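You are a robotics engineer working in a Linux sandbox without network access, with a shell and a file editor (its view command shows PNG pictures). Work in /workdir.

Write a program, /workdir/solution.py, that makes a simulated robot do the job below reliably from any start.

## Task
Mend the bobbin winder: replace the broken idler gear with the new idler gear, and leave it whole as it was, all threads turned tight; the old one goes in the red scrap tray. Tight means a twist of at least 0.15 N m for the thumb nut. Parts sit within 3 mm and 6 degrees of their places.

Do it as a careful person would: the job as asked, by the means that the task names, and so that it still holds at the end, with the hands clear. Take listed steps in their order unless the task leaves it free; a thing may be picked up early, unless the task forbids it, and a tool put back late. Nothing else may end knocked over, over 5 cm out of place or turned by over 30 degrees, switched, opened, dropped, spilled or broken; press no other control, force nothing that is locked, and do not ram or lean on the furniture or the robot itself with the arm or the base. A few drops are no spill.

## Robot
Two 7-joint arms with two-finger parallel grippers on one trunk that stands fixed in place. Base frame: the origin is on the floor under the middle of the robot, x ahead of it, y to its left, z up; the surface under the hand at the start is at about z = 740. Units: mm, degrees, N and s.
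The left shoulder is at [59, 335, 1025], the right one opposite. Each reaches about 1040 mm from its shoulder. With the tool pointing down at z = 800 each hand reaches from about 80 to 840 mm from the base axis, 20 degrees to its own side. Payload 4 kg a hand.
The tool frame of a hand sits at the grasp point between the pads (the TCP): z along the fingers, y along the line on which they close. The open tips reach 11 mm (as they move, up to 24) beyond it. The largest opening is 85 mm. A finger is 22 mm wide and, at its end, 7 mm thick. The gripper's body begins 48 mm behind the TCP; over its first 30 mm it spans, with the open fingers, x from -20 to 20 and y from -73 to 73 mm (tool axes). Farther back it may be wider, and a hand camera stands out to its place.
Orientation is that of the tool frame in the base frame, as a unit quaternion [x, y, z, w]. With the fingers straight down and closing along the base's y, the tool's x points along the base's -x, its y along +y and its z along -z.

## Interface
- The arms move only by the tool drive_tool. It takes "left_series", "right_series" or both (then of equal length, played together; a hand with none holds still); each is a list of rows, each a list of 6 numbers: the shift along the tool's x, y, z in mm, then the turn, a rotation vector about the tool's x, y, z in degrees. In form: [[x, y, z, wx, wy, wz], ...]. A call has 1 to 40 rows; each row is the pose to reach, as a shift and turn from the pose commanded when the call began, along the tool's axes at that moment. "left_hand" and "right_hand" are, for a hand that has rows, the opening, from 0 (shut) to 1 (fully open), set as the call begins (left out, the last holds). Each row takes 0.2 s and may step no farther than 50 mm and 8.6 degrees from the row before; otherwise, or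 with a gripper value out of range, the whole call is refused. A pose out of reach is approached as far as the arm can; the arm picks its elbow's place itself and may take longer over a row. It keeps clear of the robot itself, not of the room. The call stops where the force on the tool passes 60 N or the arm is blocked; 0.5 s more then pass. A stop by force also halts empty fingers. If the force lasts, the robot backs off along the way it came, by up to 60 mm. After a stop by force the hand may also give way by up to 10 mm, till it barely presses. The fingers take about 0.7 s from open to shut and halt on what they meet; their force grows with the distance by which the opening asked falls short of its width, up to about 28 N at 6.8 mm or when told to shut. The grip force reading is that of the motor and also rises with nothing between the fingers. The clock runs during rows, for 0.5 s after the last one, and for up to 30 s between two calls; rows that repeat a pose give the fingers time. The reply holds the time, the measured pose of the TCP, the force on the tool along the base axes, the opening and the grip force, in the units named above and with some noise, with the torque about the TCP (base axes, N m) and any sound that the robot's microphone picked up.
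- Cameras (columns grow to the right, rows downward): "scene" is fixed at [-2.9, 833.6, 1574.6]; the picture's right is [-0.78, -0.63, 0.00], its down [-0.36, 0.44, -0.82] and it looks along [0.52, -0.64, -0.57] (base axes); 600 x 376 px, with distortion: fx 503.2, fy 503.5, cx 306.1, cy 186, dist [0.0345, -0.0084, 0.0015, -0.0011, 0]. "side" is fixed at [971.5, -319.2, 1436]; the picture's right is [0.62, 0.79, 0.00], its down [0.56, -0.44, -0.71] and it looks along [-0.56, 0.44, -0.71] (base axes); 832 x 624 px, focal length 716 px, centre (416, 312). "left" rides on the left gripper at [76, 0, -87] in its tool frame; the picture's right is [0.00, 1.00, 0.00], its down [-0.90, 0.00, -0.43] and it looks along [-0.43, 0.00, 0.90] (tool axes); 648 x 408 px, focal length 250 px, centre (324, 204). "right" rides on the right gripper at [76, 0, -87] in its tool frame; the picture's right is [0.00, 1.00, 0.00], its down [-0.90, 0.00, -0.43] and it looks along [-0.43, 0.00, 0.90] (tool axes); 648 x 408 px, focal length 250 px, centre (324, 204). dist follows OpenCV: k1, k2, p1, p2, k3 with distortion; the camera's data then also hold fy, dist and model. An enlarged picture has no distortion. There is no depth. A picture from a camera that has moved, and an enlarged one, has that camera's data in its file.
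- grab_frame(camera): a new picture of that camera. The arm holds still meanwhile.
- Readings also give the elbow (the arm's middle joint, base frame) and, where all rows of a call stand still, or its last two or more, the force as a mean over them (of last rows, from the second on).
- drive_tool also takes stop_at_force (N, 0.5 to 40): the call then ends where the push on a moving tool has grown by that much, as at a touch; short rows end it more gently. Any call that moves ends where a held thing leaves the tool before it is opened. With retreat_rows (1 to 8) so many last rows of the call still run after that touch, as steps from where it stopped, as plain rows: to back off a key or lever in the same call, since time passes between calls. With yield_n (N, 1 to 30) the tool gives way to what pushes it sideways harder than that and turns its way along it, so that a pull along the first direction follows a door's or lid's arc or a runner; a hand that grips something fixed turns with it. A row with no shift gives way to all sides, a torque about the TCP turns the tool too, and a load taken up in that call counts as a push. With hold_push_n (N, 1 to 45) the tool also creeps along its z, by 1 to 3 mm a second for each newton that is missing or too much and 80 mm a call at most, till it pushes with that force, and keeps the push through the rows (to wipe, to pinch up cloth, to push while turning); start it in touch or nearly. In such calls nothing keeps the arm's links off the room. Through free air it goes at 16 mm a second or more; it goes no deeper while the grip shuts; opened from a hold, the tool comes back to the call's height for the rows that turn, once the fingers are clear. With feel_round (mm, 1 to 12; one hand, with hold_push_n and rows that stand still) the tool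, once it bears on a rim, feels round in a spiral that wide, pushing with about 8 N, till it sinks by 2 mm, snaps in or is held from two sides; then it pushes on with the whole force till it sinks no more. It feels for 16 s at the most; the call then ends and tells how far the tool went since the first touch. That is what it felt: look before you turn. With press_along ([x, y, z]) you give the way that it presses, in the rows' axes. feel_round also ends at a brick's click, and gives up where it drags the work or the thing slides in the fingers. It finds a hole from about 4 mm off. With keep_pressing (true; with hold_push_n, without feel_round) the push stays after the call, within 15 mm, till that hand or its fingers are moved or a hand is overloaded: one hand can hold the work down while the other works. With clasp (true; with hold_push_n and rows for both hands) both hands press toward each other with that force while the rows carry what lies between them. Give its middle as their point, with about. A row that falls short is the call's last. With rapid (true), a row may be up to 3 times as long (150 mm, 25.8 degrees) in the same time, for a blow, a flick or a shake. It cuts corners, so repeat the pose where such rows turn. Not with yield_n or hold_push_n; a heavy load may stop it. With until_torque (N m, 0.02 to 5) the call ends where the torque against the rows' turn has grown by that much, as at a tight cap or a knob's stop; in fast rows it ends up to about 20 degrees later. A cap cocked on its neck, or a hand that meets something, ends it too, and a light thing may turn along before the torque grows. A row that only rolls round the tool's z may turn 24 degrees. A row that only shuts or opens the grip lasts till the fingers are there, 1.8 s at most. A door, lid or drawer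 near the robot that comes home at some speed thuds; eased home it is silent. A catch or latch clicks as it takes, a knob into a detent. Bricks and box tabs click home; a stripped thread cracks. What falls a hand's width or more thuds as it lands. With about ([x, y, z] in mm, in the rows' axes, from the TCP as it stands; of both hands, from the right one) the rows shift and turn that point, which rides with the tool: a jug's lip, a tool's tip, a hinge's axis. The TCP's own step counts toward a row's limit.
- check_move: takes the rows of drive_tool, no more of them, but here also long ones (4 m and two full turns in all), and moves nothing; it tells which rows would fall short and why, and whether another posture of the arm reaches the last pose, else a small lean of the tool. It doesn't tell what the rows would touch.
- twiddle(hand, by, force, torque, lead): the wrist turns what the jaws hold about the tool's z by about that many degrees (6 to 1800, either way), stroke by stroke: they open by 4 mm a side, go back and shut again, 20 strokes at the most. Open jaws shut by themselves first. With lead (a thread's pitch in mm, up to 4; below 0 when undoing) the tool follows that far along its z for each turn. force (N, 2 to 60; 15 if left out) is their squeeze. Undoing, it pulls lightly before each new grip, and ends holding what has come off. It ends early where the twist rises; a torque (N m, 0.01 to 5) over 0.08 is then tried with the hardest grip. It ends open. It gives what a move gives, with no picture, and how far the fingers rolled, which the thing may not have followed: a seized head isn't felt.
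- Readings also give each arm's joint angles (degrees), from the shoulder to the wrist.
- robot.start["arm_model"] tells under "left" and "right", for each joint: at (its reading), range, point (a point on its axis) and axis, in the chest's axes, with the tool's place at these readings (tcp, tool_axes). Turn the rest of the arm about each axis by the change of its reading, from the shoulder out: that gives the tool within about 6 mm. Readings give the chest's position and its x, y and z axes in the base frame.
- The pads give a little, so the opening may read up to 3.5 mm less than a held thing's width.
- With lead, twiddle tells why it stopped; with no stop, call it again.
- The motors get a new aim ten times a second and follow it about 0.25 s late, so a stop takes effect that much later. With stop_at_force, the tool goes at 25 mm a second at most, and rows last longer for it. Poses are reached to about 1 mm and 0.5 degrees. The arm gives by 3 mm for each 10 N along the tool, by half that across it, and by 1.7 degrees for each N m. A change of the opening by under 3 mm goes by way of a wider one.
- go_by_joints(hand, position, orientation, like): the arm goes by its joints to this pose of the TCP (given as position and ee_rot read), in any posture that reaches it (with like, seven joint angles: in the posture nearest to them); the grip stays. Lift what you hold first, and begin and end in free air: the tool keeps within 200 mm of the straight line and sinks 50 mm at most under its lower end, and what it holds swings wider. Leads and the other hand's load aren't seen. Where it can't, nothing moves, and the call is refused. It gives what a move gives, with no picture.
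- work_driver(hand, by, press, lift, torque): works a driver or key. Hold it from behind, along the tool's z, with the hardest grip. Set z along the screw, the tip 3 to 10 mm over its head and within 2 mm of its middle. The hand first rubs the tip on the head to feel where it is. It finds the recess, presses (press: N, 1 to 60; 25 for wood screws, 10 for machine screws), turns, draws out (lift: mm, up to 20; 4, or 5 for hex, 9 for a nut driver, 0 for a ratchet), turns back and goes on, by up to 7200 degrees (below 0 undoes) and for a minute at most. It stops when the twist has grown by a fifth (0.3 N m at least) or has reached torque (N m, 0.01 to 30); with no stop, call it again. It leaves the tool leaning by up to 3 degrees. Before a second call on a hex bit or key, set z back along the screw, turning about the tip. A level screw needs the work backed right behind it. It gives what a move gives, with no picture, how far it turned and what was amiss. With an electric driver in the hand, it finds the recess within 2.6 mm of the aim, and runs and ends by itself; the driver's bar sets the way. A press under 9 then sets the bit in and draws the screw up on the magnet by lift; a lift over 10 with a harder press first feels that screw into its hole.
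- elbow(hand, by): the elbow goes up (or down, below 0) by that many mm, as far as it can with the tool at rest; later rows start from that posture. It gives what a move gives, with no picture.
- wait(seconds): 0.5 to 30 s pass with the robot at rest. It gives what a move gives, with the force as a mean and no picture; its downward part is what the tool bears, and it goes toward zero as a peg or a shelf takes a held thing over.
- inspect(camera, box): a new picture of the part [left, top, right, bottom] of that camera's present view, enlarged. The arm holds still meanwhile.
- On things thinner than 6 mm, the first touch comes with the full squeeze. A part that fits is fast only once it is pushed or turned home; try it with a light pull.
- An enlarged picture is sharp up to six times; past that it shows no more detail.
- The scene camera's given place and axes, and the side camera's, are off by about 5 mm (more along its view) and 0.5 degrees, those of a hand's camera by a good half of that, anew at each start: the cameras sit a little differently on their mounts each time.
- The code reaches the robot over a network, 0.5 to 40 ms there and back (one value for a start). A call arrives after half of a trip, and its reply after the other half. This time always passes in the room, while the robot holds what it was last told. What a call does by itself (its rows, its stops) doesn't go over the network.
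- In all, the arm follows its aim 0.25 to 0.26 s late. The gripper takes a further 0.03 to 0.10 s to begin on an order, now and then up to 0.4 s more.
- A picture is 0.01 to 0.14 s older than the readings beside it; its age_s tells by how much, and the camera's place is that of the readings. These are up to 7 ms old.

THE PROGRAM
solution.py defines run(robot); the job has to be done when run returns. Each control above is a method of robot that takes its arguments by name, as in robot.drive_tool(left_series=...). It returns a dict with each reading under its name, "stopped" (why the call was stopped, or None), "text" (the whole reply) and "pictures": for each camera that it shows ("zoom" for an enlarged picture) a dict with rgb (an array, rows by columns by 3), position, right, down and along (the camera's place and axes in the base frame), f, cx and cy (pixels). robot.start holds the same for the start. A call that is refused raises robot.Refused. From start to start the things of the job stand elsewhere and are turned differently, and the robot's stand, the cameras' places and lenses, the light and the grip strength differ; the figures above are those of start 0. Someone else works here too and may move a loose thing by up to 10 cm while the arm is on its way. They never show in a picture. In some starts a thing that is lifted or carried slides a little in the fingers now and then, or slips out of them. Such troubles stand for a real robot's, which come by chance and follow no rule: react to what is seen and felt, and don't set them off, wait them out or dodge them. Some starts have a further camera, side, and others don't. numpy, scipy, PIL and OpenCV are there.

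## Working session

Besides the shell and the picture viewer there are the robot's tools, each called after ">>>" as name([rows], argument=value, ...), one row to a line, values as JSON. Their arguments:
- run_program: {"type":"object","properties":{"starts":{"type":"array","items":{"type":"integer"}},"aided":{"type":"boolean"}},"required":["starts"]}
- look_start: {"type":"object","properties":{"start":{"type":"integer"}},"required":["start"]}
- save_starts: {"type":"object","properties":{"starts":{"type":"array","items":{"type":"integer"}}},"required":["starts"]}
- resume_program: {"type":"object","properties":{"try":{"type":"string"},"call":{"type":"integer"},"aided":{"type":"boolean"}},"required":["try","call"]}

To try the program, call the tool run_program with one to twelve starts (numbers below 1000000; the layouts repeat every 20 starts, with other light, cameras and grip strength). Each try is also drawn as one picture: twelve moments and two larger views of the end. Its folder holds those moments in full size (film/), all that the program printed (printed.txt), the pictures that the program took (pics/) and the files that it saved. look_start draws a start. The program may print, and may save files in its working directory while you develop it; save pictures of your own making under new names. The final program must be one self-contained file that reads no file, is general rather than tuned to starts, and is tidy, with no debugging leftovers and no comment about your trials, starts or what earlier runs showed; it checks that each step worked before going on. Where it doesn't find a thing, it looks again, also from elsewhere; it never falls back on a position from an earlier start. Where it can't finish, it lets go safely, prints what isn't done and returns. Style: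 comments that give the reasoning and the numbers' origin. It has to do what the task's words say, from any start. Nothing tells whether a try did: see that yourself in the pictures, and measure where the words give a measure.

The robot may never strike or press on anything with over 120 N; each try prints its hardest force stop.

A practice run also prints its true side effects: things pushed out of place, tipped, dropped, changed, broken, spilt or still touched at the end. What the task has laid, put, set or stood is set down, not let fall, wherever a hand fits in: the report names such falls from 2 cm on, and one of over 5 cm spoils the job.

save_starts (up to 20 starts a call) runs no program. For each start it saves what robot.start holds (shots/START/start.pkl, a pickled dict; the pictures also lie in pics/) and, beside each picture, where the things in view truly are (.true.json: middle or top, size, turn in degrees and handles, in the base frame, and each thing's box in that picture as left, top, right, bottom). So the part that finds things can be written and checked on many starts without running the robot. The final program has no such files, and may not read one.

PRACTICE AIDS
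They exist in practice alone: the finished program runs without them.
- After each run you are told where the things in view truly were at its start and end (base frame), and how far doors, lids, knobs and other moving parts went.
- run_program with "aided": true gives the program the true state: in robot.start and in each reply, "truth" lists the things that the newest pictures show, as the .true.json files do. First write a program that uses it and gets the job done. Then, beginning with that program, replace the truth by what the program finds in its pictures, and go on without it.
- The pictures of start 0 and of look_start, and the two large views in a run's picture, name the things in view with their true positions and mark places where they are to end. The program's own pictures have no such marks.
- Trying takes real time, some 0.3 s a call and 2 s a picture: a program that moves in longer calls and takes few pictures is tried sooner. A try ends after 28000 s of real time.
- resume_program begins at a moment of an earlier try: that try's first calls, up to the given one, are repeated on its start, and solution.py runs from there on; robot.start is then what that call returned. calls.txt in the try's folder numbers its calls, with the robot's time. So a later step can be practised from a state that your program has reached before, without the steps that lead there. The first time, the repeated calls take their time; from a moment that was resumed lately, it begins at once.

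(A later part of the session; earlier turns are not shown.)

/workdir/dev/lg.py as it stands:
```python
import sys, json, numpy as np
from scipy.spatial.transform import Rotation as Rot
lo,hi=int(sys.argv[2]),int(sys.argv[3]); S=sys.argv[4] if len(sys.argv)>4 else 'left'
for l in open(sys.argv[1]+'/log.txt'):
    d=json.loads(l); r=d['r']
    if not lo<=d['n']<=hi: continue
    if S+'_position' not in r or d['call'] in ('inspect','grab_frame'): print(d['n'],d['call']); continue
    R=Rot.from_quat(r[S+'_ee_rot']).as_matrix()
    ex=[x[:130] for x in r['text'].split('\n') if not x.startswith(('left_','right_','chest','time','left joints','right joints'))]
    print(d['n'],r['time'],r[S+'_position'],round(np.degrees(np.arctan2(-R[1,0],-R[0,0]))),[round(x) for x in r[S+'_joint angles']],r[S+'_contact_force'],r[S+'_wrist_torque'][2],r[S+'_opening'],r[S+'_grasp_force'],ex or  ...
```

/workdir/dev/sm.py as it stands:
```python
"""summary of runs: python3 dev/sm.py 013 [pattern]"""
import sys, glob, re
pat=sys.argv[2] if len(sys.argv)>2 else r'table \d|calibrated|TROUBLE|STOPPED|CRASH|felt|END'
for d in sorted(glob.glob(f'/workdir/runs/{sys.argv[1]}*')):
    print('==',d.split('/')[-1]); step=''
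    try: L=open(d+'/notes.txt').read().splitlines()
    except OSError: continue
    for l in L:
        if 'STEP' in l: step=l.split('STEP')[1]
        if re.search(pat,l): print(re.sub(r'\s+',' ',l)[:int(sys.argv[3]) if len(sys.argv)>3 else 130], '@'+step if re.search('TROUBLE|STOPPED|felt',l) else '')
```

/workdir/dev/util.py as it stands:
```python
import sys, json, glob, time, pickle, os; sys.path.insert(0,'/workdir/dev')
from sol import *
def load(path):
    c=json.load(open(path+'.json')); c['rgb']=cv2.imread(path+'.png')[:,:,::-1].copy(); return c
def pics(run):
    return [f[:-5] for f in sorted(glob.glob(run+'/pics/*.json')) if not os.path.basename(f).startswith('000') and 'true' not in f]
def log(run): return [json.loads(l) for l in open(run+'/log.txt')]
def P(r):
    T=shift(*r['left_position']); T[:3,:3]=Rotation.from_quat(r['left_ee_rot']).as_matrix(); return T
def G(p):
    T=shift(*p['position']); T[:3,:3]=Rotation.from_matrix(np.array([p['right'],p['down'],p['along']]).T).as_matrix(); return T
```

```bash
cd /workdir && python3 dev/sm.py 015 'TROUBLE|STOPPED|CRASH|felt' 150; python3 dev/ev.py 015 | grep -v "drive gear\|spindle gear" | cut -c1-190 | grep -v "IN HAND bridge plate" | head -70
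```

```text
== 015_start120
188 381.0 felt [-4.59, 2.0, -1.44] chest axes: [[1.0, 0.0, 0.0], [0.0, 1.0, 0.0002], [0.0, -0.0002, 1.0]] @ put the first nut back
== 015_start121
173 346.5 felt [1.11, 0.32, -0.3] stopped in row 2 (left hand): it sank and bears again, or is held from two sides; the commanded pose is now the meas @ put the bridge plate back
== 015_start122
132 278.4 TROUBLE the bridge plate has slid in the fingers @ take off the bridge plate
== 015_start123
29 37.6 TROUBLE the crank has left the fingers @ take off the crank
59 70.9 STOPPED the crank is nowhere to be seen @ take off the crank
== 015_start124
75 158.2 TROUBLE the thumb nut has slid in the fingers @ take off the first nut
168 347.0 felt [0.04, 0.11, -0.73] chest axes: [[1.0, 0.0, 0.0], [0.0, 1.0, 0.0], [0.0, 0.0, 1.0]] @ fit the new gear
== 015_start125
== 015_start126
159 339.8 felt [0.33, -0.68, -0.15] chest axes: [[1.0, 0.0, 0.0], [0.0, 1.0, 0.0], [0.0, 0.0, 1.0]] @ fit the new gear
179 368.2 felt [0.05, 1.47, -0.21] stopped in row 2 (left hand): it sank and bears again, or is held from two sides; the commanded pose is now the mea @ put the bridge plate back
257 512.5 TROUBLE the thumb nut needs a new grip @ put the second nut back
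271 532.2 TROUBLE the thumb nut needs a new grip @ put the second nut back
== 015_start127
169 346.7 felt [-0.49, 0.32, -0.18] stopped in row 2 (left hand): it sank and bears again, or is held from two sides; the commanded pose is now the me @ fit the new gear
203 389.6 felt [0.13, -0.43, -0.18] stopped in row 2 (left hand): it sank and bears again, or is held from two sides; the commanded pose is now the me @ put the first nut back
== 015_start128
311 614.4 felt [-0.9, 0.7, -0.51] stopped in row 2 (left hand): it sank and bears again, or is held from two sides; the commanded pose is now the meas @ put the crank back
== 015_start129
251 511.7 felt [2.52, 2.0, -2.67] chest axes: [[1.0, 0.0, 0.0002], [0.0, 1.0, 0.0002], [-0.0002, -0.0002, 1.0]] @ put the second nut back
== 015_start130
177 360.6 TROUBLE the new gear needs a new grip @ fit the new gear
209 418.7 felt [-1.18, 1.1, -1.2] chest axes: [[1.0, 0.0, 0.0001], [0.0, 1.0, 0.0], [-0.0001, 0.0, 1.0]] @ put the bridge plate back
229 456.7 felt [-2.08, 2.08, -2.41] chest axes: [[1.0, 0.0, 0.0002], [0.0, 1.0, 0.0001], [-0.0002, -0.0001, 1.0]] @ put the first nut back
== 015_start131
179 361.4 felt [0.33, 0.32, -0.3] stopped in row 2 (left hand): it sank and bears again, or is held from two sides; the commanded pose is now the meas @ put the bridge plate back
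== 015_start120
  122 273.2 IN HAND bobbin winder bed [ 0.8  0.3 37.9] tilt 0 0
  122 273.2 IN HAND broken idler gear [ 0.8  0.3 37.9] tilt 0 0
  138 295.9 IN HAND bobbin winder bed [-0.6  0.  29.1] tilt 0 0
  158 325.6 IN HAND bobbin winder bed [  0.1  -0.2 -20. ] tilt 0 0
  167 339.4 IN HAND spares dish [-230.6   81.6   84.6] tilt 0 0
== 015_start121
  125 272.5 IN HAND bobbin winder bed [-0.9 -0.1 38.9] tilt 0 0
  125 272.5 IN HAND broken idler gear [-0.9 -0.1 38.9] tilt 0 0
  140 294.5 IN HAND bobbin winder bed [-0.9  0.4 29.7] tilt 0 0
  145 303.3 IN HAND scrap tray [ -0.1  -1.2 -17.4] tilt 0 0
  159 324.1 IN HAND bobbin winder bed [ -3.2   0.  -19.8] tilt 0 0
  168 338.0 IN HAND spares dish [-234.7  -65.5   81.2] tilt 0 0
== 015_start122
  128 272.3 IN HAND bobbin winder bed [ 0.7 -0.8 38.5] tilt 0 0
  128 272.3 IN HAND broken idler gear [ 0.7 -0.8 38.5] tilt 0 0
  133 280.0 IN HAND spares dish [ 1.3  0.6 13. ] tilt 0 0
  146 297.8 IN HAND bobbin winder bed [ 0.6  0.4 30. ] tilt 0 0
  151 306.8 IN HAND scrap tray [ -0.9  -0.3 -17. ] tilt 0 0
  165 328.3 IN HAND bobbin winder bed [ -0.2  -0.3 -19.9] tilt 0 0
  175 343.2 IN HAND spares dish [-299.    11.8   83.1] tilt 0 0
== 015_start123
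  28 29 37.6 DROP crank [453. 107. 827.] [438. 106. 788.] yaw -97.0 -89.0 tilt 0 94 tcp [471. 105. 847.]
== 015_start124
  128 274.7 IN HAND bobbin winder bed [-0.4  0.3 38.1] tilt 0 0
  128 274.7 IN HAND broken idler gear [-0.4  0.3 38.1] tilt 0 0
  145 298.9 IN HAND bobbin winder bed [-0.1 -0.1 29.3] tilt 0 0
  150 307.6 IN HAND scrap tray [ -0.5  -0.1 -17.3] tilt 0 0
  167 329.5 IN HAND bobbin winder bed [  0.2  -0.5 -13.6] tilt 0 0
  178 362.2 IN HAND spares dish [-241.4  195.9   82.3] tilt 0 0
== 015_start125
  122 271.2 IN HAND bobbin winder bed [-0.1 -0.5 38. ] tilt 0 0
  122 271.2 IN HAND broken idler gear [-0.1 -0.5 38. ] tilt 0 0
  139 294.9 IN HAND bobbin winder bed [ 0.3 -0.2 30.3] tilt 0 0
  144 303.2 IN HAND scrap tray [ -0.1   0.6 -16.7] tilt 0 0
  158 323.5 IN HAND bobbin winder bed [  0.2   0.4 -19.9] tilt 0 0
  167 336.7 IN HAND spares dish [-217.9  -82.3   82.5] tilt 0 0
== 015_start126
  125 271.8 IN HAND bobbin winder bed [ 1.  -0.7 38.1] tilt 0 0
  125 271.8 IN HAND broken idler gear [ 1.  -0.7 38.1] tilt 0 0
  140 293.9 IN HAND bobbin winder bed [-1.  -0.  31.3] tilt 0 0
  145 303.0 IN HAND scrap tray [  0.3   0.2 -17.3] tilt 0 0
  158 321.9 IN HAND bobbin winder bed [-0.7  0.1 -8.3] tilt 0 0
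  171 355.2 IN HAND spares dish [-242.4  -17.7   79.4] tilt 0 0
== 015_start127
  132 285.7 IN HAND bobbin winder bed [ 0.8 -0.7 38.1] tilt 0 0
  132 285.7 IN HAND broken idler gear [ 0.8 -0.7 38.1] tilt 0 0
  149 308.3 IN HAND bobbin winder bed [-1.2  0.1 29.3] tilt 0 0
  154 317.5 IN HAND scrap tray [  2.    0.2 -16.1] tilt 0 0
  168 338.5 IN HAND bobbin winder bed [ -0.4   0.1 -13. ] tilt 0 0
  178 361.3 IN HAND spares dish [-135.2  160.5   84. ] tilt 0 0
== 015_start128
  136 278.0 IN HAND bobbin winder bed [-0.5 -0.3 37.5] tilt 0 0
  136 278.0 IN HAND broken idler gear [-0.5 -0.3 37.5] tilt 0 0
  150 300.2 IN HAND bobbin winder bed [-0.1 -0.1 30.7] tilt 0 0
  155 308.8 IN HAND scrap tray [  1.1  -2.  -16.9] tilt 0 0
  169 330.2 IN HAND bobbin winder bed [  0.8  -0.1 -19.8] tilt 0 0
  181 346.9 IN HAND spares dish [-267.4  139.5   83.8] tilt 0 0
== 015_start129
  130 287.5 IN HAND bobbin winder bed [ 0.1 -0.4 37.6] tilt 0 0
  130 287.5 IN HAND broken idler gear [ 0.1 -0.4 37.6] tilt 0 0
  147 311.4 IN HAND bobbin winder bed [-0.4  0.3 29.4] tilt 0 0
  164 339.5 IN HAND bobbin winder bed [ -0.3   0.4 -19.9] tilt 0 0
  175 355.3 IN HAND spares dish [-248.  -172.7   85.6] tilt 0 0
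== 015_start130
  138 304.1 IN HAND bobbin winder bed [-0.9  1.6 40.5] tilt 0 0
  138 304.1 IN HAND broken idler gear [-0.9  1.6 40.5] tilt 0 0
  155 328.5 IN HAND bobbin winder bed [-1.1 -0.4 30.8] tilt 0 0
  160 336.8 IN HAND scrap tray [ -0.2  -1.2 -18.8] tilt 0 0
  189 375.8 IN HAND bobbin winder bed [-1.8 -2.3  1.7] tilt 0 0
```

```bash
cd /workdir && grep -h "in hand" runs/015_*/notes.txt | awk '{$1="";$2="";print}' | sed 's/in hand //' | python3 -c "
import sys,re,collections,numpy as np
D=collections.defaultdict(list)
for l in sys.stdin:
    m=re.match(r'\s*(.*) before (\S+) share (\S+) change (.*)',l)
    D[m[1]].append((float(m[2]),float(m[3]),eval(m[4])))
for k,v in D.items():
    b=np.array([x[0] for x in v]); s=np.array([x[1] for x in v])
    print(k,len(v),'before pct',np.percentile(b,[0,10,50,90]).round(2),'share',np.percentile(s,[0,10,50,90]).round(2))
    for x in v:
        if x[1]-x[0]>.06 or x[1]<.5: print('    ',x)
"; grep -h "gripped at" runs/015_*/notes.txt | awk '{$1="";$2="";print}' | python3 -c "
import sys,re,collections,numpy as np
D=collections.defaultdict(list)
for l in sys.stdin:
    m=re.match(r'\s*gripped at (.*) share (\S+) change (\[.*\])',l)
    D[m[1]].append((float(m[2]),*eval(m[3])))
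for k,v in D.items():
    v=np.array(v); print(k,len(v),'share',np.percentile(v[:,0],[0,10,50]).round(2),'maxabs',abs(v[:,1:]).max(0).round(1))
"
```

```text
crank 22 before pct [0.76 0.77 0.82 0.87] share [0.82 0.84 0.91 0.94]
     (0.82, 0.91, [0.34, 0.03, -1.05, 0.04, 2.22, 0.06])
     (0.85, 0.93, [0.37, 0.1, -0.16, 0.08, 1.32, 0.27])
     (0.87, 0.93, [0.96, -0.08, -0.99, -0.03, 2.0, -0.09])
     (0.84, 0.9, [0.27, -0.14, -0.38, -0.06, 1.51, -0.36])
     (0.83, 0.94, [0.53, 0.06, -0.61, 0.04, 1.06, -0.09])
     (0.8, 0.87, [0.3, 0.17, -0.73, 0.08, 1.71, 0.3])
     (0.82, 0.89, [0.63, -0.16, -0.56, -0.1, 1.96, -0.29])
     (0.81, 0.91, [0.85, -0.04, -0.57, 0.08, 1.98, -0.39])
     (0.81, 0.9, [0.63, -0.07, -0.54, 0.0, 1.61, -0.13])
     (0.76, 0.92, [-0.13, 0.08, -0.45, 0.02, 1.66, 0.17])
     (0.84, 0.91, [0.18, 0.01, 0.22, 0.02, 0.9, -0.16])
     (0.79, 0.92, [0.19, 0.24, -0.91, 0.08, 1.71, 0.47])
     (0.79, 0.92, [-0.57, -0.27, -0.08, -0.12, 1.37, -0.69])
     (0.86, 0.94, [-0.21, -0.01, -0.23, 0.01, 1.46, 0.02])
thumb nut 49 before pct [0.68 0.82 0.91 0.96] share [0.72 0.87 0.95 0.98]
     (0.88, 0.95, [-0.46, -0.05, 0.6, -0.01, 0.62, -0.01])
     (0.77, 0.94, [1.6, 0.01, -2.05, -0.01, 1.31, -0.01])
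     (0.84, 0.96, [-0.91, -0.0, 1.15, -0.0, 0.11, -0.02])
     (0.84, 0.97, [-1.25, 0.23, 1.43, 0.04, -0.58, -0.03])
     (0.86, 0.97, [-1.44, 0.19, 1.65, 0.01, -0.75, 0.04])
     (0.89, 0.98, [-0.5, -0.01, 0.73, 0.01, 1.16, 0.02])
     (0.83, 0.91, [-0.76, -0.06, 0.98, -0.02, 0.06, -0.01])
     (0.81, 0.97, [-0.67, -0.01, 0.9, 0.0, 0.84, -0.01])
     (0.85, 0.95, [-0.94, -0.03, 1.26, -0.01, 0.26, -0.01])
     (0.68, 0.75, [-1.22, 0.13, 1.44, -0.02, 0.39, -0.03])
bridge plate 23 before pct [0.78 0.83 0.94 0.99] share [0.9  0.93 0.97 0.99]
     (0.78, 1.0, [-0.07, 0.05, 2.8, 0.01, 0.23, 0.1])
     (0.81, 0.9, [0.18, 0.1, 1.06, 0.0, 0.26, -0.05])
     (0.82, 0.97, [0.14, 0.03, 1.08, -0.02, 0.19, -0.12])
broken gear 11 before pct [0.83 0.84 0.87 0.88] share [0.84 0.85 0.86 0.89]
new gear 13 before pct [0.71 0.91 0.94 0.98] share [0.92 0.93 0.96 0.98]
     (0.71, 0.96, [-0.97, 0.01, 1.46, -0.19, 0.65, 2.54])
crank 23 share [0.78 0.79 0.84] maxabs [1.  0.7 0.  1.7 0.1 2.1]
thumb nut 46 share [0.63 0.72 0.84] maxabs [1.9 0.6 0.  0.  0.  1.6]
bridge plate 22 share [0.79 0.84 0.92] maxabs [0.6 0.6 0.1 0.  0.3 0.5]
broken gear 11 share [0.73 0.75 0.78] maxabs [1.1 0.5 0.  0.  0.  0.9]
new gear 12 share [0.83 0.92 0.96] maxabs [0.4 0.6 0.  0.  0.1 5.8]
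```

```bash
cd /workdir && awk '$1>=178 && $1<=196' runs/015_start120/notes.txt | cut -c1-330; echo; awk '$1>=241 && $1<=256' runs/015_start129/notes.txt | cut -c1-330
```

```text
180 355.2    settled 2 [-0.02, -0.03, -0.28, -0.09, -0.07, -0.2]
181 356.3   gripped 23.0 39.5 [-1.1, -0.5, 0.3]
182 356.3    fit 48 NUT pic 54 (610.8 250.3 740.4 | -107.4 t0.0) score 0.81 d [-0.24, -0.01, 0.0]
182 356.3    gripped at thumb nut share 0.81 change [-0.24, -0.01, 0.0, 0.0, 0.01, 0.99] local (-0.4 -0.0 25.1 | -179.6 t179.8)
182 356.3       truth [('thumb nut', [610.0, 249.0, 749.0], 90.0, 0, [740.0, 757.0]), ('thumb nut', [507.0, -37.0, 748.0], 70.0, 0, [740.0, 756.0])]
182 356.3   travel (568.7 189.6 852.5 | 164.9 t179.8) 13 top 852.51
184 360.1    fit 49 BED+ pic 55 (547.4 116.1 740.4 | -105.5 t0.0) score 0.89 d [-0.35, 0.53, -0.0]
185 360.1    fit 50 NUT pic 56 (568.8 189.8 827.7 | -15.4 t0.1) score 0.95 d [-0.0, -0.0, 0.04]
185 360.1    in hand thumb nut before 0.95 share 0.95 change [-0.03, -0.0, 0.04, 0.0, 0.18, -0.0]
185 360.1       truth [('thumb nut', [569.0, 189.0, 836.0], -178.0, 0, [828.0, 844.0]), ('thumb nut', [507.0, -37.0, 748.0], 70.0, 0, [740.0, 756.0])]
186 362.0    settled 0 [-0.4, -0.3, 0.16, -0.06, 0.06, -0.04]
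186 362.0       truth [('bobbin winder bed', [548.0, 115.0, 773.0], -105.0, 0, [740.0, 806.0]), ('thumb nut', [569.0, 189.0, 817.0], -178.0, 0, [809.0, 825.0]), ('thumb nut', [507.0, -37.0, 748.0], 70.0, 0, [740.0, 756.0])]
187 363.4       > drive_tool ["stopped in row 5 (left hand): the force on the tool changed by as much as was asked; the commanded pose now lies on the row's line, as far along as the tool got"] F [-1.0, 0.0, 0.2] o 23.0
187 363.4    lowered [0.71, -0.5, 4.76]
188 381.0       > drive_tool ['the left tool went since the first touch: [-4.7, 2.2, -0.6]'] F [4.3, -7.7, 5.9] o 22.2
188 381.0       aim error [-5.3, 2.5, -6.2]
188 381.0    felt [-4.59, 2.0, -1.44] chest axes: [[1.0, 0.0, 0.0], [0.0, 1.0, 0.0002], [0.0, -0.0002, 1.0]]
189 383.7       aim error [-3.73, 5.71, -4.6]
190 383.7    fit 51 BED+ pic 57 (545.2 117.5 740.4 | -103.7 t0.0) score 0.93 d [-2.15, 1.42, -0.0]
191 383.7    fit 52 NUT pic 58 (563.6 192.1 800.2 | -103.4 t0.0) score 0.93 d [0.07, -0.18, 5.8]
191 383.7   mounted thumb nut 5.8 (-76.8 0.1 59.8 | 0.4 t0.0)
191 383.7       truth [('bobbin winder bed', [545.0, 117.0, 773.0], -104.0, 0, [740.0, 806.0]), ('thumb nut', [564.0, 192.0, 808.0], -174.0, 0, [800.0, 816.0]), ('thumb nut', [507.0, -37.0, 748.0], 70.0, 0, [740.0, 756.0])]
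191 383.7 STEP turn the first nut tight
191 383.7   travel (563.5 192.3 870.6 | 166.3 t180.0) 1 top 870.61
193 385.3    fit 53 BED+ pic 59 (545.2 117.8 740.4 | -103.7 t0.0) score 0.85 d [-0.06, 0.23, -0.0]
194 385.3    fit 54 NUT pic 60 (563.5 192.3 800.1 | -103.4 t0.0) score 0.93 d [0.06, -0.26, 5.7]
195 388.3    settled 0 [0.08, -0.1, -0.22, 0.27, 0.31, -0.19]

242 484.8    settled 2 [-0.66, 0.19, 0.46, 0.0, 0.0, 0.14]
243 486.1   gripped 23.2 35.8 [-0.3, 0.2, -0.5]
244 486.1    fit 58 NUT pic 64 (435.3 -126.4 739.9 | -57.2 t0.0) score 0.72 d [-0.66, -0.17, -0.01]
244 486.1    gripped at thumb nut share 0.72 change [-0.68, -0.17, -0.01, 0.0, 0.03, 0.16] local (-0.6 -0.2 25.6 | -97.4 t180.0)
244 486.1       truth [('thumb nut', [445.0, 36.0, 802.0], 100.0, 0, [794.0, 810.0]), ('thumb nut', [435.0, -126.0, 748.0], 145.0, 1, [740.0, 756.0])]
244 486.1   travel (536.1 -85.7 852.7 | -145.0 t180.0) 7 top 852.68
246 490.0    fit 59 BED+ pic 65 (490.1 -26.6 740.0 | -53.6 t0.0) score 0.97 d [-0.84, -1.0, -0.0]
247 490.0    fit 60 NUT pic 66 (534.4 -86.9 828.1 | -47.7 t0.2) score 0.96 d [0.13, -0.01, -0.16]
247 490.0    in hand thumb nut before 0.95 share 0.96 change [0.06, -0.01, -0.17, 0.0, 0.44, -0.02]
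247 490.0       truth [('thumb nut', [445.0, 36.0, 802.0], 100.0, 0, [794.0, 810.0]), ('thumb nut', [535.0, -87.0, 836.0], 154.0, 0, [828.0, 845.0])]
249 492.6    settled 1 [-0.37, -0.38, -0.57, -0.11, -0.06, -0.09]
249 492.6       truth [('bobbin winder bed', [490.0, -26.0, 773.0], -54.0, 0, [740.0, 806.0]), ('thumb nut', [445.0, 36.0, 802.0], 100.0, 0, [794.0, 810.0]), ('thumb nut', [535.0, -87.0, 817.0], 154.0, 1, [809.0, 825.0])]
250 494.2       > drive_tool ["stopped in row 5 (left hand): the force on the tool changed by as much as was asked; the commanded pose now lies on the row's line, as far along as the tool got"] F [-0.4, 1.3, 0.1] o 23.0
250 494.2    lowered [0.42, -0.1, 4.23]
251 511.7       > drive_tool ['the left tool went since the first touch: [2.2, 1.5, -1.3]'] F [-2.9, -10.4, 6.9] o 22.0
251 511.7       aim error [2.1, 2.1, -6.9]
251 511.7    felt [2.52, 2.0, -2.67] chest axes: [[1.0, 0.0, 0.0002], [0.0, 1.0, 0.0002], [-0.0002, -0.0002, 1.0]]
252 514.5       aim error [3.38, 9.02, -4.5]
253 514.5    fit 61 BED+ pic 67 (491.5 -26.0 740.0 | -52.8 t0.0) score 0.96 d [1.38, 0.55, -0.0]
254 514.5    fit 62 NUT pic 68 (536.7 -85.5 799.6 | -52.1 t0.0) score 0.87 d [-0.15, 0.29, 5.54]
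254 514.5   mounted thumb nut 5.54 (74.7 0.1 59.5 | 0.7 t0.0)
254 514.5       truth [('bobbin winder bed', [492.0, -26.0, 773.0], -53.0, 0, [740.0, 806.0]), ('thumb nut', [446.0, 36.0, 802.0], 101.0, 0, [794.0, 810.0]), ('thumb nut', [537.0, -86.0, 808.0], 149.0, 0, [800.0, 816.0])]
254 514.5 STEP turn the second nut tight
254 514.5   travel (536.8 -85.8 870.3 | -142.8 t180.0) 1 top 870.26
256 516.1    fit 63 BED+ pic 69 (491.4 -26.1 740.0 | -52.8 t0.0) score 0.97 d [-0.05, -0.11, -0.0]
```

```bash
cd /workdir && awk '$1>=248 && $1<=283' runs/015_start126/notes.txt | grep -v "fit \|travel\|chose" | cut -c1-300; echo; awk '$1>=168 && $1<=178' runs/015_start130/notes.txt | grep -v "travel\|chose" | cut -c1-300;  echo; awk '$1>=120 && $1<=133' runs/015_start122/notes.txt | grep -v "travel\|chose" | cut -c1-300
```

```text
248 499.4   gripped 23.5 38.1 [-0.6, 0.5, 0.8]
249 499.4    gripped at thumb nut share 0.8 change [1.2, -0.23, 0.02, 0.0, 0.03, -1.03] local (1.1 -0.2 25.3 | -68.8 t179.7)
249 499.4       truth [('thumb nut', [444.0, 157.0, 802.0], 176.0, 0, [794.0, 810.0]), ('thumb nut', [443.0, -56.0, 748.0], 147.0, 0, [740.0, 756.0])]
252 502.9    in hand thumb nut before 0.84 share 0.97 change [-1.25, 0.23, 1.43, 0.04, -0.58, -0.03]
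252 502.9       truth [('thumb nut', [444.0, 157.0, 802.0], 176.0, 0, [794.0, 810.0]), ('thumb nut', [440.0, 4.0, 835.0], 81.0, 0, [827.0, 843.0])]
254 507.1    in hand thumb nut before 0.87 share 0.88 change [-0.22, 0.01, 0.53, 0.02, 1.97, -0.01]
254 507.1       truth [('thumb nut', [444.0, 157.0, 802.0], 176.0, 0, [794.0, 810.0]), ('thumb nut', [440.0, -58.0, 764.0], -9.0, 1, [756.0, 772.0])]
255 510.0       > drive_tool ["stopped in row 10 (left hand): the force on the tool changed by as much as was asked; the commanded pose now lies on the row's line, as far along as the tool go"] F [-1.0, 0.6, -0.1] o 23.5
255 510.0    lowered [-0.39, 0.64, -1.08]
257 512.5   set down thumb nut (439.6 -55.8 740.0 | 158.1 t0.0)
257 512.5       truth [('thumb nut', [444.0, 157.0, 802.0], 176.0, 0, [794.0, 810.0]), ('thumb nut', [440.0, -56.0, 748.0], -9.0, 0, [740.0, 756.0])]
257 512.5 TROUBLE the thumb nut needs a new grip
257 512.5       truth [('thumb nut', [444.0, 157.0, 802.0], 176.0, 0, [794.0, 810.0]), ('thumb nut', [440.0, -56.0, 748.0], -9.0, 0, [740.0, 756.0])]
260 515.3   take thumb nut (439.6 -56.2 740.0 | 158.1 t0.0)
260 515.3       truth [('bobbin winder bed', [443.0, 80.0, 773.0], -91.0, 0, [740.0, 806.0]), ('thumb nut', [444.0, 157.0, 802.0], 176.0, 0, [794.0, 810.0]), ('thumb nut', [440.0, -56.0, 748.0], -9.0, 0, [740.0, 756.0])]
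261 517.8    settled 0 [0.16, 0.24, 0.08, 0.0, 0.16, -0.37]
262 518.9   gripped 23.8 37.7 [-0.5, 0.0, 0.3]
263 518.9    gripped at thumb nut share 0.63 change [0.24, -0.19, 0.01, 0.0, 0.02, -1.12] local (0.4 -0.2 25.4 | -71.5 t180.0)
263 518.9       truth [('thumb nut', [444.0, 157.0, 802.0], 176.0, 0, [794.0, 810.0]), ('thumb nut', [440.0, -56.0, 748.0], -9.0, 0, [740.0, 756.0])]
266 522.8    in hand thumb nut before 0.86 share 0.97 change [-1.44, 0.19, 1.65, 0.01, -0.75, 0.04]
266 522.8       truth [('thumb nut', [444.0, 157.0, 802.0], 176.0, 0, [794.0, 810.0]), ('thumb nut', [440.0, 6.0, 835.0], 82.0, 0, [827.0, 843.0])]
268 527.0    in hand thumb nut before 0.8 share 0.83 change [0.26, -0.08, -0.15, 0.01, 2.4, -0.04]
268 527.0       truth [('thumb nut', [444.0, 157.0, 802.0], 176.0, 0, [794.0, 810.0]), ('thumb nut', [438.0, -55.0, 765.0], -7.0, 1, [757.0, 773.0])]
269 529.9       > drive_tool ["stopped in row 10 (left hand): the force on the tool changed by as much as was asked; the commanded pose now lies on the row's line, as far along as the tool go"] F [-1.0, -0.1, 0.4] o 23.8
269 529.9    lowered [0.38, -0.25, -1.64]
271 532.2   set down thumb nut (439.6 -55.5 740.0 | 160.5 t0.0)
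271 532.2       truth [('thumb nut', [444.0, 157.0, 802.0], 176.0, 0, [794.0, 810.0]), ('thumb nut', [439.0, -56.0, 748.0], -7.0, 0, [740.0, 756.0])]
271 532.2 TROUBLE the thumb nut needs a new grip
271 532.2       truth [('thumb nut', [444.0, 157.0, 802.0], 176.0, 0, [794.0, 810.0]), ('thumb nut', [439.0, -56.0, 748.0], -7.0, 0, [740.0, 756.0])]
274 535.0   take thumb nut (439.5 -55.7 740.0 | 160.7 t0.0)
274 535.0       truth [('bobbin winder bed', [443.0, 80.0, 773.0], -91.0, 0, [740.0, 806.0]), ('thumb nut', [444.0, 157.0, 802.0], 176.0, 0, [794.0, 810.0]), ('thumb nut', [439.0, -56.0, 748.0], -7.0, 0, [740.0, 756.0])]
277 539.0    settled 2 [0.42, 0.2, 0.61, -0.16, -0.0, -0.2]
278 540.1   gripped 23.6 37.8 [0.0, -0.6, 0.7]
279 540.1    gripped at thumb nut share 0.7 change [0.13, -0.25, 0.01, 0.0, 0.02, -0.71] local (0.5 -0.3 25.8 | -71.1 t179.6)
279 540.1       truth [('thumb nut', [444.0, 157.0, 802.0], 176.0, 0, [794.0, 810.0]), ('thumb nut', [440.0, -56.0, 748.0], -7.0, 0, [740.0, 756.0])]
282 544.0    in hand thumb nut before 0.9 share 0.96 change [-0.99, 0.17, 1.14, -0.0, 0.09, 0.04]
282 544.0       truth [('thumb nut', [444.0, 157.0, 802.0], 176.0, 0, [794.0, 810.0]), ('thumb nut', [440.0, 5.0, 835.0], 82.0, 0, [827.0, 843.0])]

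168 348.2   gripped 21.3 30.6 [0.1, -1.0, 2.3]
169 348.2    fit 41 GEAR pic 49 (478.6 298.8 740.3 | 4.0 t0.1) score 0.92 d [-0.03, -0.39, 0.05]
169 348.2    gripped at new gear share 0.92 change [-0.06, -0.4, 0.05, -0.0, 0.05, 0.16] local (-0.1 -0.4 35.7 | 90.5 t179.7)
169 348.2       truth [('drive gear', [459.0, 174.0, 784.0], -92.0, 0, [762.0, 805.0]), ('spindle gear', [457.0, 96.0, 787.0], -83.0, 0, [762.0, 812.0]), ('idler gear', [478.0, 299.0, 751.0], 107.0, 0, [740.0, 762.0]), ('broken idler gear', [476.0, -56.0, 755.0], -90.0, 0, [744.0, 766.0])]
170 351.6       aim error [-2.7, -0.78, 1.19]
171 351.6    fit 42 BED pic 50 (458.0 139.3 740.5 | -91.6 t0.0) score 0.87 d [-0.15, -0.12, -0.0]
172 351.6    fit 43 GEAR pic 51 (454.6 126.3 828.9 | -3.9 t0.8) score 0.96 d [-0.74, 0.07, 1.46]
172 351.6    in hand new gear before 0.71 share 0.96 change [-0.97, 0.01, 1.46, -0.19, 0.65, 2.54]
172 351.6       truth [('drive gear', [459.0, 174.0, 784.0], -92.0, 0, [762.0, 805.0]), ('spindle gear', [457.0, 96.0, 787.0], -83.0, 0, [762.0, 812.0]), ('idler gear', [454.0, 126.0, 841.0], 112.0, 0, [830.0, 852.0]), ('broken idler gear', [476.0, -56.0, 755.0], -90.0, 0, [744.0, 766.0])]
174 355.5    fit 44 GEAR pic 52 (476.0 287.7 755.1 | -4.1 t0.7) score 0.99 d [-0.42, -0.02, 0.52]
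174 355.5    in hand new gear before 0.99 share 0.99 change [-0.25, -0.0, 0.53, 0.03, -0.51, 0.16]
174 355.5       truth [('drive gear', [459.0, 174.0, 784.0], -92.0, 0, [762.0, 805.0]), ('spindle gear', [457.0, 96.0, 787.0], -83.0, 0, [762.0, 812.0]), ('idler gear', [475.0, 287.0, 768.0], 112.0, 1, [756.0, 779.0]), ('broken idler gear', [476.0, -56.0, 755.0], -90.0, 0, [744.0, 766.0])]
175 358.5       > drive_tool ["stopped in row 10 (left hand): the force on the tool changed by as much as was asked; the commanded pose now lies on the row's line, as far along as the tool go"] F [-0.6, -0.3, 0.5] o 20.7
175 358.5    lowered [0.09, -0.06, -1.3]
177 360.6    fit 45 GEAR pic 53 (474.3 285.4 740.5 | -4.1 t0.0) score 0.99 d [-0.38, -1.02, -0.0]
177 360.6   set down new gear (474.3 285.4 740.5 | -4.1 t0.0)
177 360.6       truth [('drive gear', [459.0, 174.0, 784.0], -92.0, 0, [762.0, 805.0]), ('spindle gear', [457.0, 96.0, 787.0], -83.0, 0, [762.0, 812.0]), ('idler gear', [474.0, 286.0, 751.0], 112.0, 0, [740.0, 762.0]), ('broken idler gear', [476.0, -56.0, 755.0], -90.0, 0, [744.0, 766.0])]
177 360.6 TROUBLE the new gear needs a new grip
177 360.6       truth [('drive gear', [459.0, 174.0, 784.0], -92.0, 0, [762.0, 805.0]), ('spindle gear', [457.0, 96.0, 787.0], -83.0, 0, [762.0, 812.0]), ('idler gear', [474.0, 286.0, 751.0], 112.0, 0, [740.0, 762.0]), ('broken idler gear', [476.0, -56.0, 755.0], -90.0, 0, [744.0, 766.0])]
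178 362.3       aim error [-0.72, -2.77, 1.03]

121 263.2    fit 23 BED+ pic 29 (386.5 82.2 740.5 | -108.6 t0.0) score 0.98 d [-1.51, 0.11, -0.0]
122 263.2    fit 24 PLATE pic 30 (387.3 83.0 786.2 | -108.4 t0.0) score 1.00 d [0.49, -0.13, -0.25]
122 263.2   take bridge plate (387.3 83.0 786.2 | -108.4 t0.0)
122 263.2       truth [('bobbin winder bed', [387.0, 82.0, 773.0], -109.0, 0, [740.0, 806.0]), ('bridge plate', [388.0, 82.0, 790.0], -108.0, 0, [786.0, 794.0])]
125 267.8    settled 2 [-0.13, -0.22, -0.54, -0.13, 0.19, -0.05]
126 269.0   gripped 25.7 31.6 [-0.7, -0.4, 2.0]
127 269.0    fit 25 PLATE pic 31 (387.1 83.4 786.2 | -108.6 t0.1) score 0.93 d [-0.21, 0.04, -0.02]
127 269.0    gripped at bridge plate share 0.93 change [-0.22, 0.04, -0.02, 0.0, 0.06, 0.19] local (-0.4 0.0 15.5 | 179.9 t179.7)
127 269.0       truth [('bridge plate', [387.0, 83.0, 790.0], -108.0, 0, [786.0, 794.0])]
130 276.8    fit 26 TRAY pic 32 (471.5 370.8 740.5 | 76.4 t0.0) score 0.81 d [0.91, 2.35, 0.0]
132 278.4    fit 27 PLATE pic 33 (471.4 370.1 779.2 | -73.8 t0.2) score 1.00 d [-0.08, 0.05, 2.8]
132 278.4    in hand bridge plate before 0.78 share 1.0 change [-0.07, 0.05, 2.8, 0.01, 0.23, 0.1]
132 278.4       truth [('bridge plate', [472.0, 369.0, 783.0], -74.0, 0, [779.0, 787.0])]
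132 278.4 TROUBLE the bridge plate has slid in the fingers
132 278.4       truth [('bridge plate', [472.0, 369.0, 783.0], -74.0, 0, [779.0, 787.0])]
```

```bash
cd /workdir && awk '$1>=22 && $1<=34' runs/015_start123/notes.txt | cut -c1-330; ls runs/015_start123/pics | head -60 | tr '\n' ' '; python3 dev/lg.py runs/015_start123 26 31 left crank
```

```text
23 29.3    fit 8 BED+ pic 14 (465.5 70.3 740.2 | -97.2 t0.0) score 0.69 d [-0.02, 0.97, -0.0]
24 29.3    fit 9 CRANK pic 15 (469.8 104.4 795.3 | -96.9 t0.0) score 0.86 d [-0.15, -0.63, -0.95]
24 29.3   take crank (469.8 104.4 795.3 | -96.9 t0.0)
24 29.3       truth [('bobbin winder bed', [466.0, 69.0, 773.0], -97.0, 0, [740.0, 806.0]), ('crank', [454.0, 106.0, 820.0], -97.0, 0, [796.0, 843.0])]
25 32.2    settled 0 [-0.22, 0.24, -0.65, 0.22, -0.13, -0.09]
26 33.4   gripped 22.1 37.6 [0.9, -3.0, -0.6]
27 33.4    fit 10 CRANK pic 16 (469.6 104.3 795.4 | -97.4 t0.0) score 0.86 d [-0.05, -0.17, 0.01]
27 33.4    gripped at crank share 0.86 change [-0.06, -0.17, 0.01, -0.01, 0.03, 0.54] local (-0.4 -0.2 29.4 | -89.6 t179.7)
27 33.4       truth [('crank', [454.0, 106.0, 820.0], -97.0, 0, [796.0, 843.0])]
28 35.7       > drive_tool ['heard: pop'] F [-0.2, -0.6, -0.7] o 22.1
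29 37.6       > drive_tool ['stopped in row 5 (left hand): the held thing left the tool; the commanded pose is now the measured one'] F [-0.9, 0.4, -0.7] o 0.1
29 37.6 TROUBLE the crank has left the fingers
29 37.6       truth [('crank', [438.0, 106.0, 788.0], -89.0, 94, [757.0, 820.0])]
30 39.5    chose (470.1 104.8 846.5 | 172.6 t179.9) margin 10
30 39.5   travel (470.1 104.7 891.5 | 172.6 t179.9) 3 top 908.19
32 41.0    fit 11 CRANK pic 17 (465.0 99.0 817.7 | -87.1 t0.1) score 0.30 d [-5.11, -5.87, 0.0]
34 41.0    fit 12 CRANK pic 19 (452.3 104.2 745.7 | -76.1 t31.7) score 0.38 d [41.33, -11.13, 0.08]
000_left.json 000_left.png 000_right.json 000_right.png 000_scene.json 000_scene.png 000_side.json 000_side.png 003_left.json 003_left.png 004_left.json 004_left.png 005_zoom.json 005_zoom.png 006_zoom.json 006_zoom.png 007_zoom.json 007_zoom.png 009_zoom.json 009_zoom.png 014_zoom.json 014_zoom.png 016_zoom.json 016_zoom.png 019_zoom.json 019_zoom.png 021_left.json 021_left.png 022_zoom.json 022_zoom.png 023_zoom.json 023_zoom.png 025_zoom.json 025_zoom.png 027_zoom.json 027_zoom.png 028_zoom.json 028_zoom.png 032_zoom.json 032_zoom.png 038_zoom.json 038_zoom.png 039_left.json 039_left.png 040_zoom.json 040_zoom.png 041_zoom.json 041_zoom.png 044_left.json 044_left.png 045_zoom.json 045_zoom.png 046_zoom.json 046_zoom.png 048_zoom.json 048_zoom.png 049_zoom.json 049_zoom.png 052_left.json 052_left.png 26 33.4 [470.1, 104.2, 824.5] 173 [57, 43, 45, 101, -38, 52, 12] [0.9, -3.0, -0.6] -0.02 22.1 37.6  [([454.0, 106.0, 820.0], 0)]
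27 inspect
28 35.7 [469.9, 104.9, 832.1] 173 [57, 42, 46, 101, -37, 53, 11] [-0.2, -0.6, -0.7] -0.03 22.1 37.5 ['heard: pop'] [([453.0, 107.0, 827.0], 0)]
29 37.6 [470.6, 104.7, 846.8] 173 [58, 41, 46, 100, -36, 55, 10] [-0.9, 0.4, -0.7] 0.03 0.1 27.6 ['stopped in row 5 (left hand): the held thing left the tool; the commanded pose is now the measured one'] [([438.0, 106.0, 788.0], 94)]
30 39.5 [469.0, 104.2, 906.3] 173 [60, 36, 49, 96, -30, 62, 6] [0.5, 0.8, -0.1] -0.04 30.9 0.0  [([438.0, 106.0, 788.0], 94)]
31 41.0 [469.7, 105.4, 891.0] 173 [59, 37, 48, 97, -31, 60, 7] [-0.3, -0.3, -0.2] 0.03 30.9 0.1  [([438.0, 106.0, 788.0], 94)]
```

View /workdir/runs/015_start123/film.png

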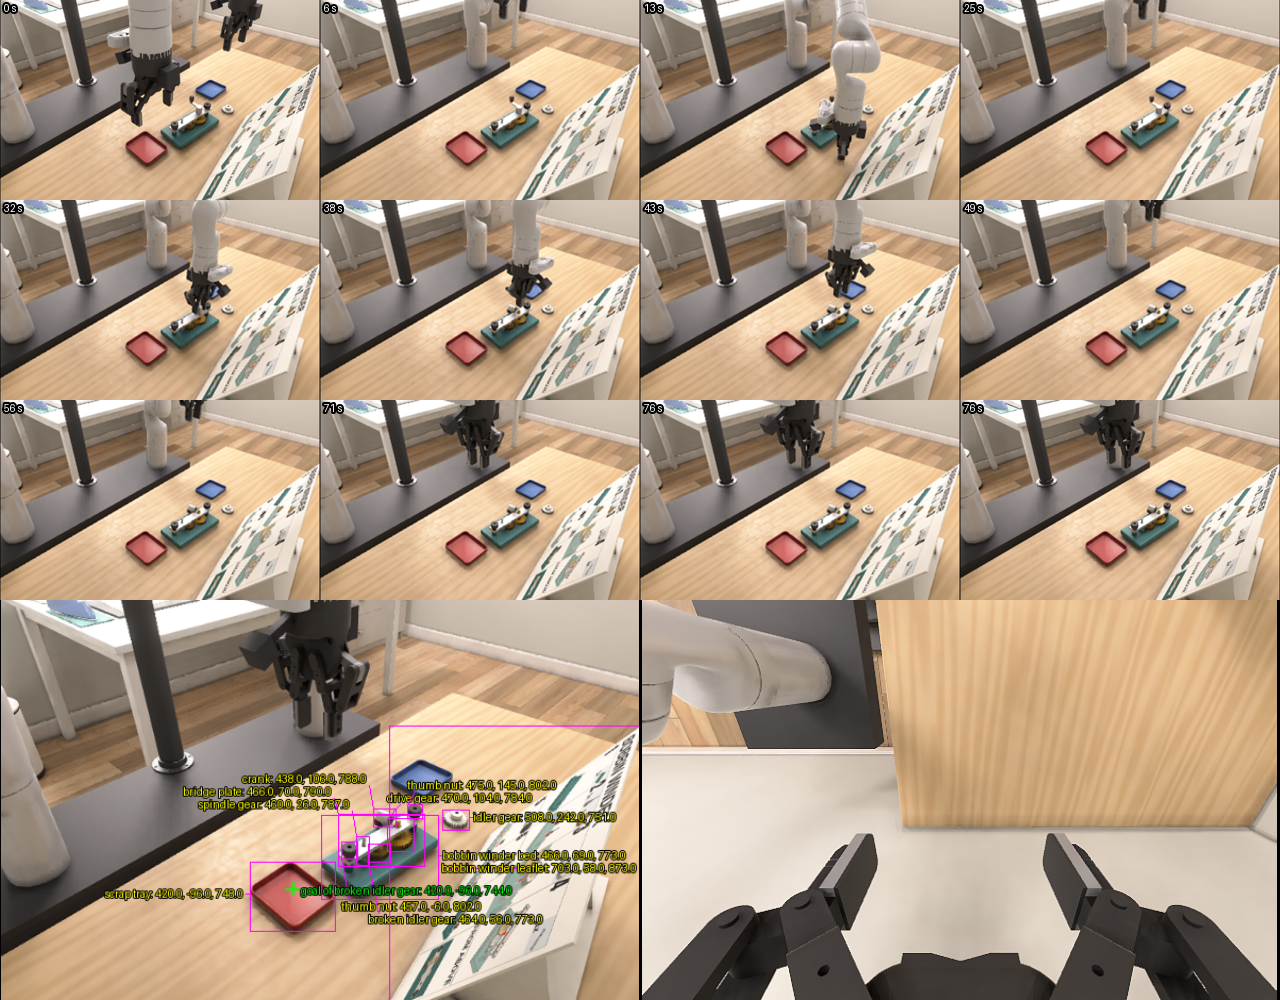

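```bash
cd /workdir && ls runs/015_start123/pics/*.png | sed -n '17,30p'; python3 dev/mont.py /tmp/m.jpg 2 runs/015_start123/pics/032_zoom.png runs/015_start123/pics/039_left.png runs/015_start123/pics/040_zoom.png runs/015_start123/pics/041_zoom.png runs/015_start123/pics/045_zoom.png runs/015_start123/pics/038_zoom.png; cat dev/mont.py
```

```text
runs/015_start123/pics/025_zoom.png
runs/015_start123/pics/027_zoom.png
runs/015_start123/pics/028_zoom.png
runs/015_start123/pics/032_zoom.png
runs/015_start123/pics/038_zoom.png
runs/015_start123/pics/039_left.png
runs/015_start123/pics/040_zoom.png
runs/015_start123/pics/041_zoom.png
runs/015_start123/pics/044_left.png
runs/015_start123/pics/045_zoom.png
runs/015_start123/pics/046_zoom.png
runs/015_start123/pics/048_zoom.png
runs/015_start123/pics/049_zoom.png
runs/015_start123/pics/052_left.png
import sys, cv2, numpy as np
out, cols = sys.argv[1], int(sys.argv[2])
ims=[cv2.imread(f) for f in sys.argv[3:]]
h,w=ims[0].shape[:2]
ims=[cv2.resize(i,(w,h)) for i in ims]
for i,f in zip(ims,sys.argv[3:]): cv2.putText(i,f.split('/')[-1][:-4],(4,14),0,0.5,(255,0,255),1)
while len(ims)%cols: ims.append(ims[0]*0)
cv2.imwrite(out,np.vstack([np.hstack(ims[r:r+cols]) for r in range(0,len(ims),cols)]))
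```

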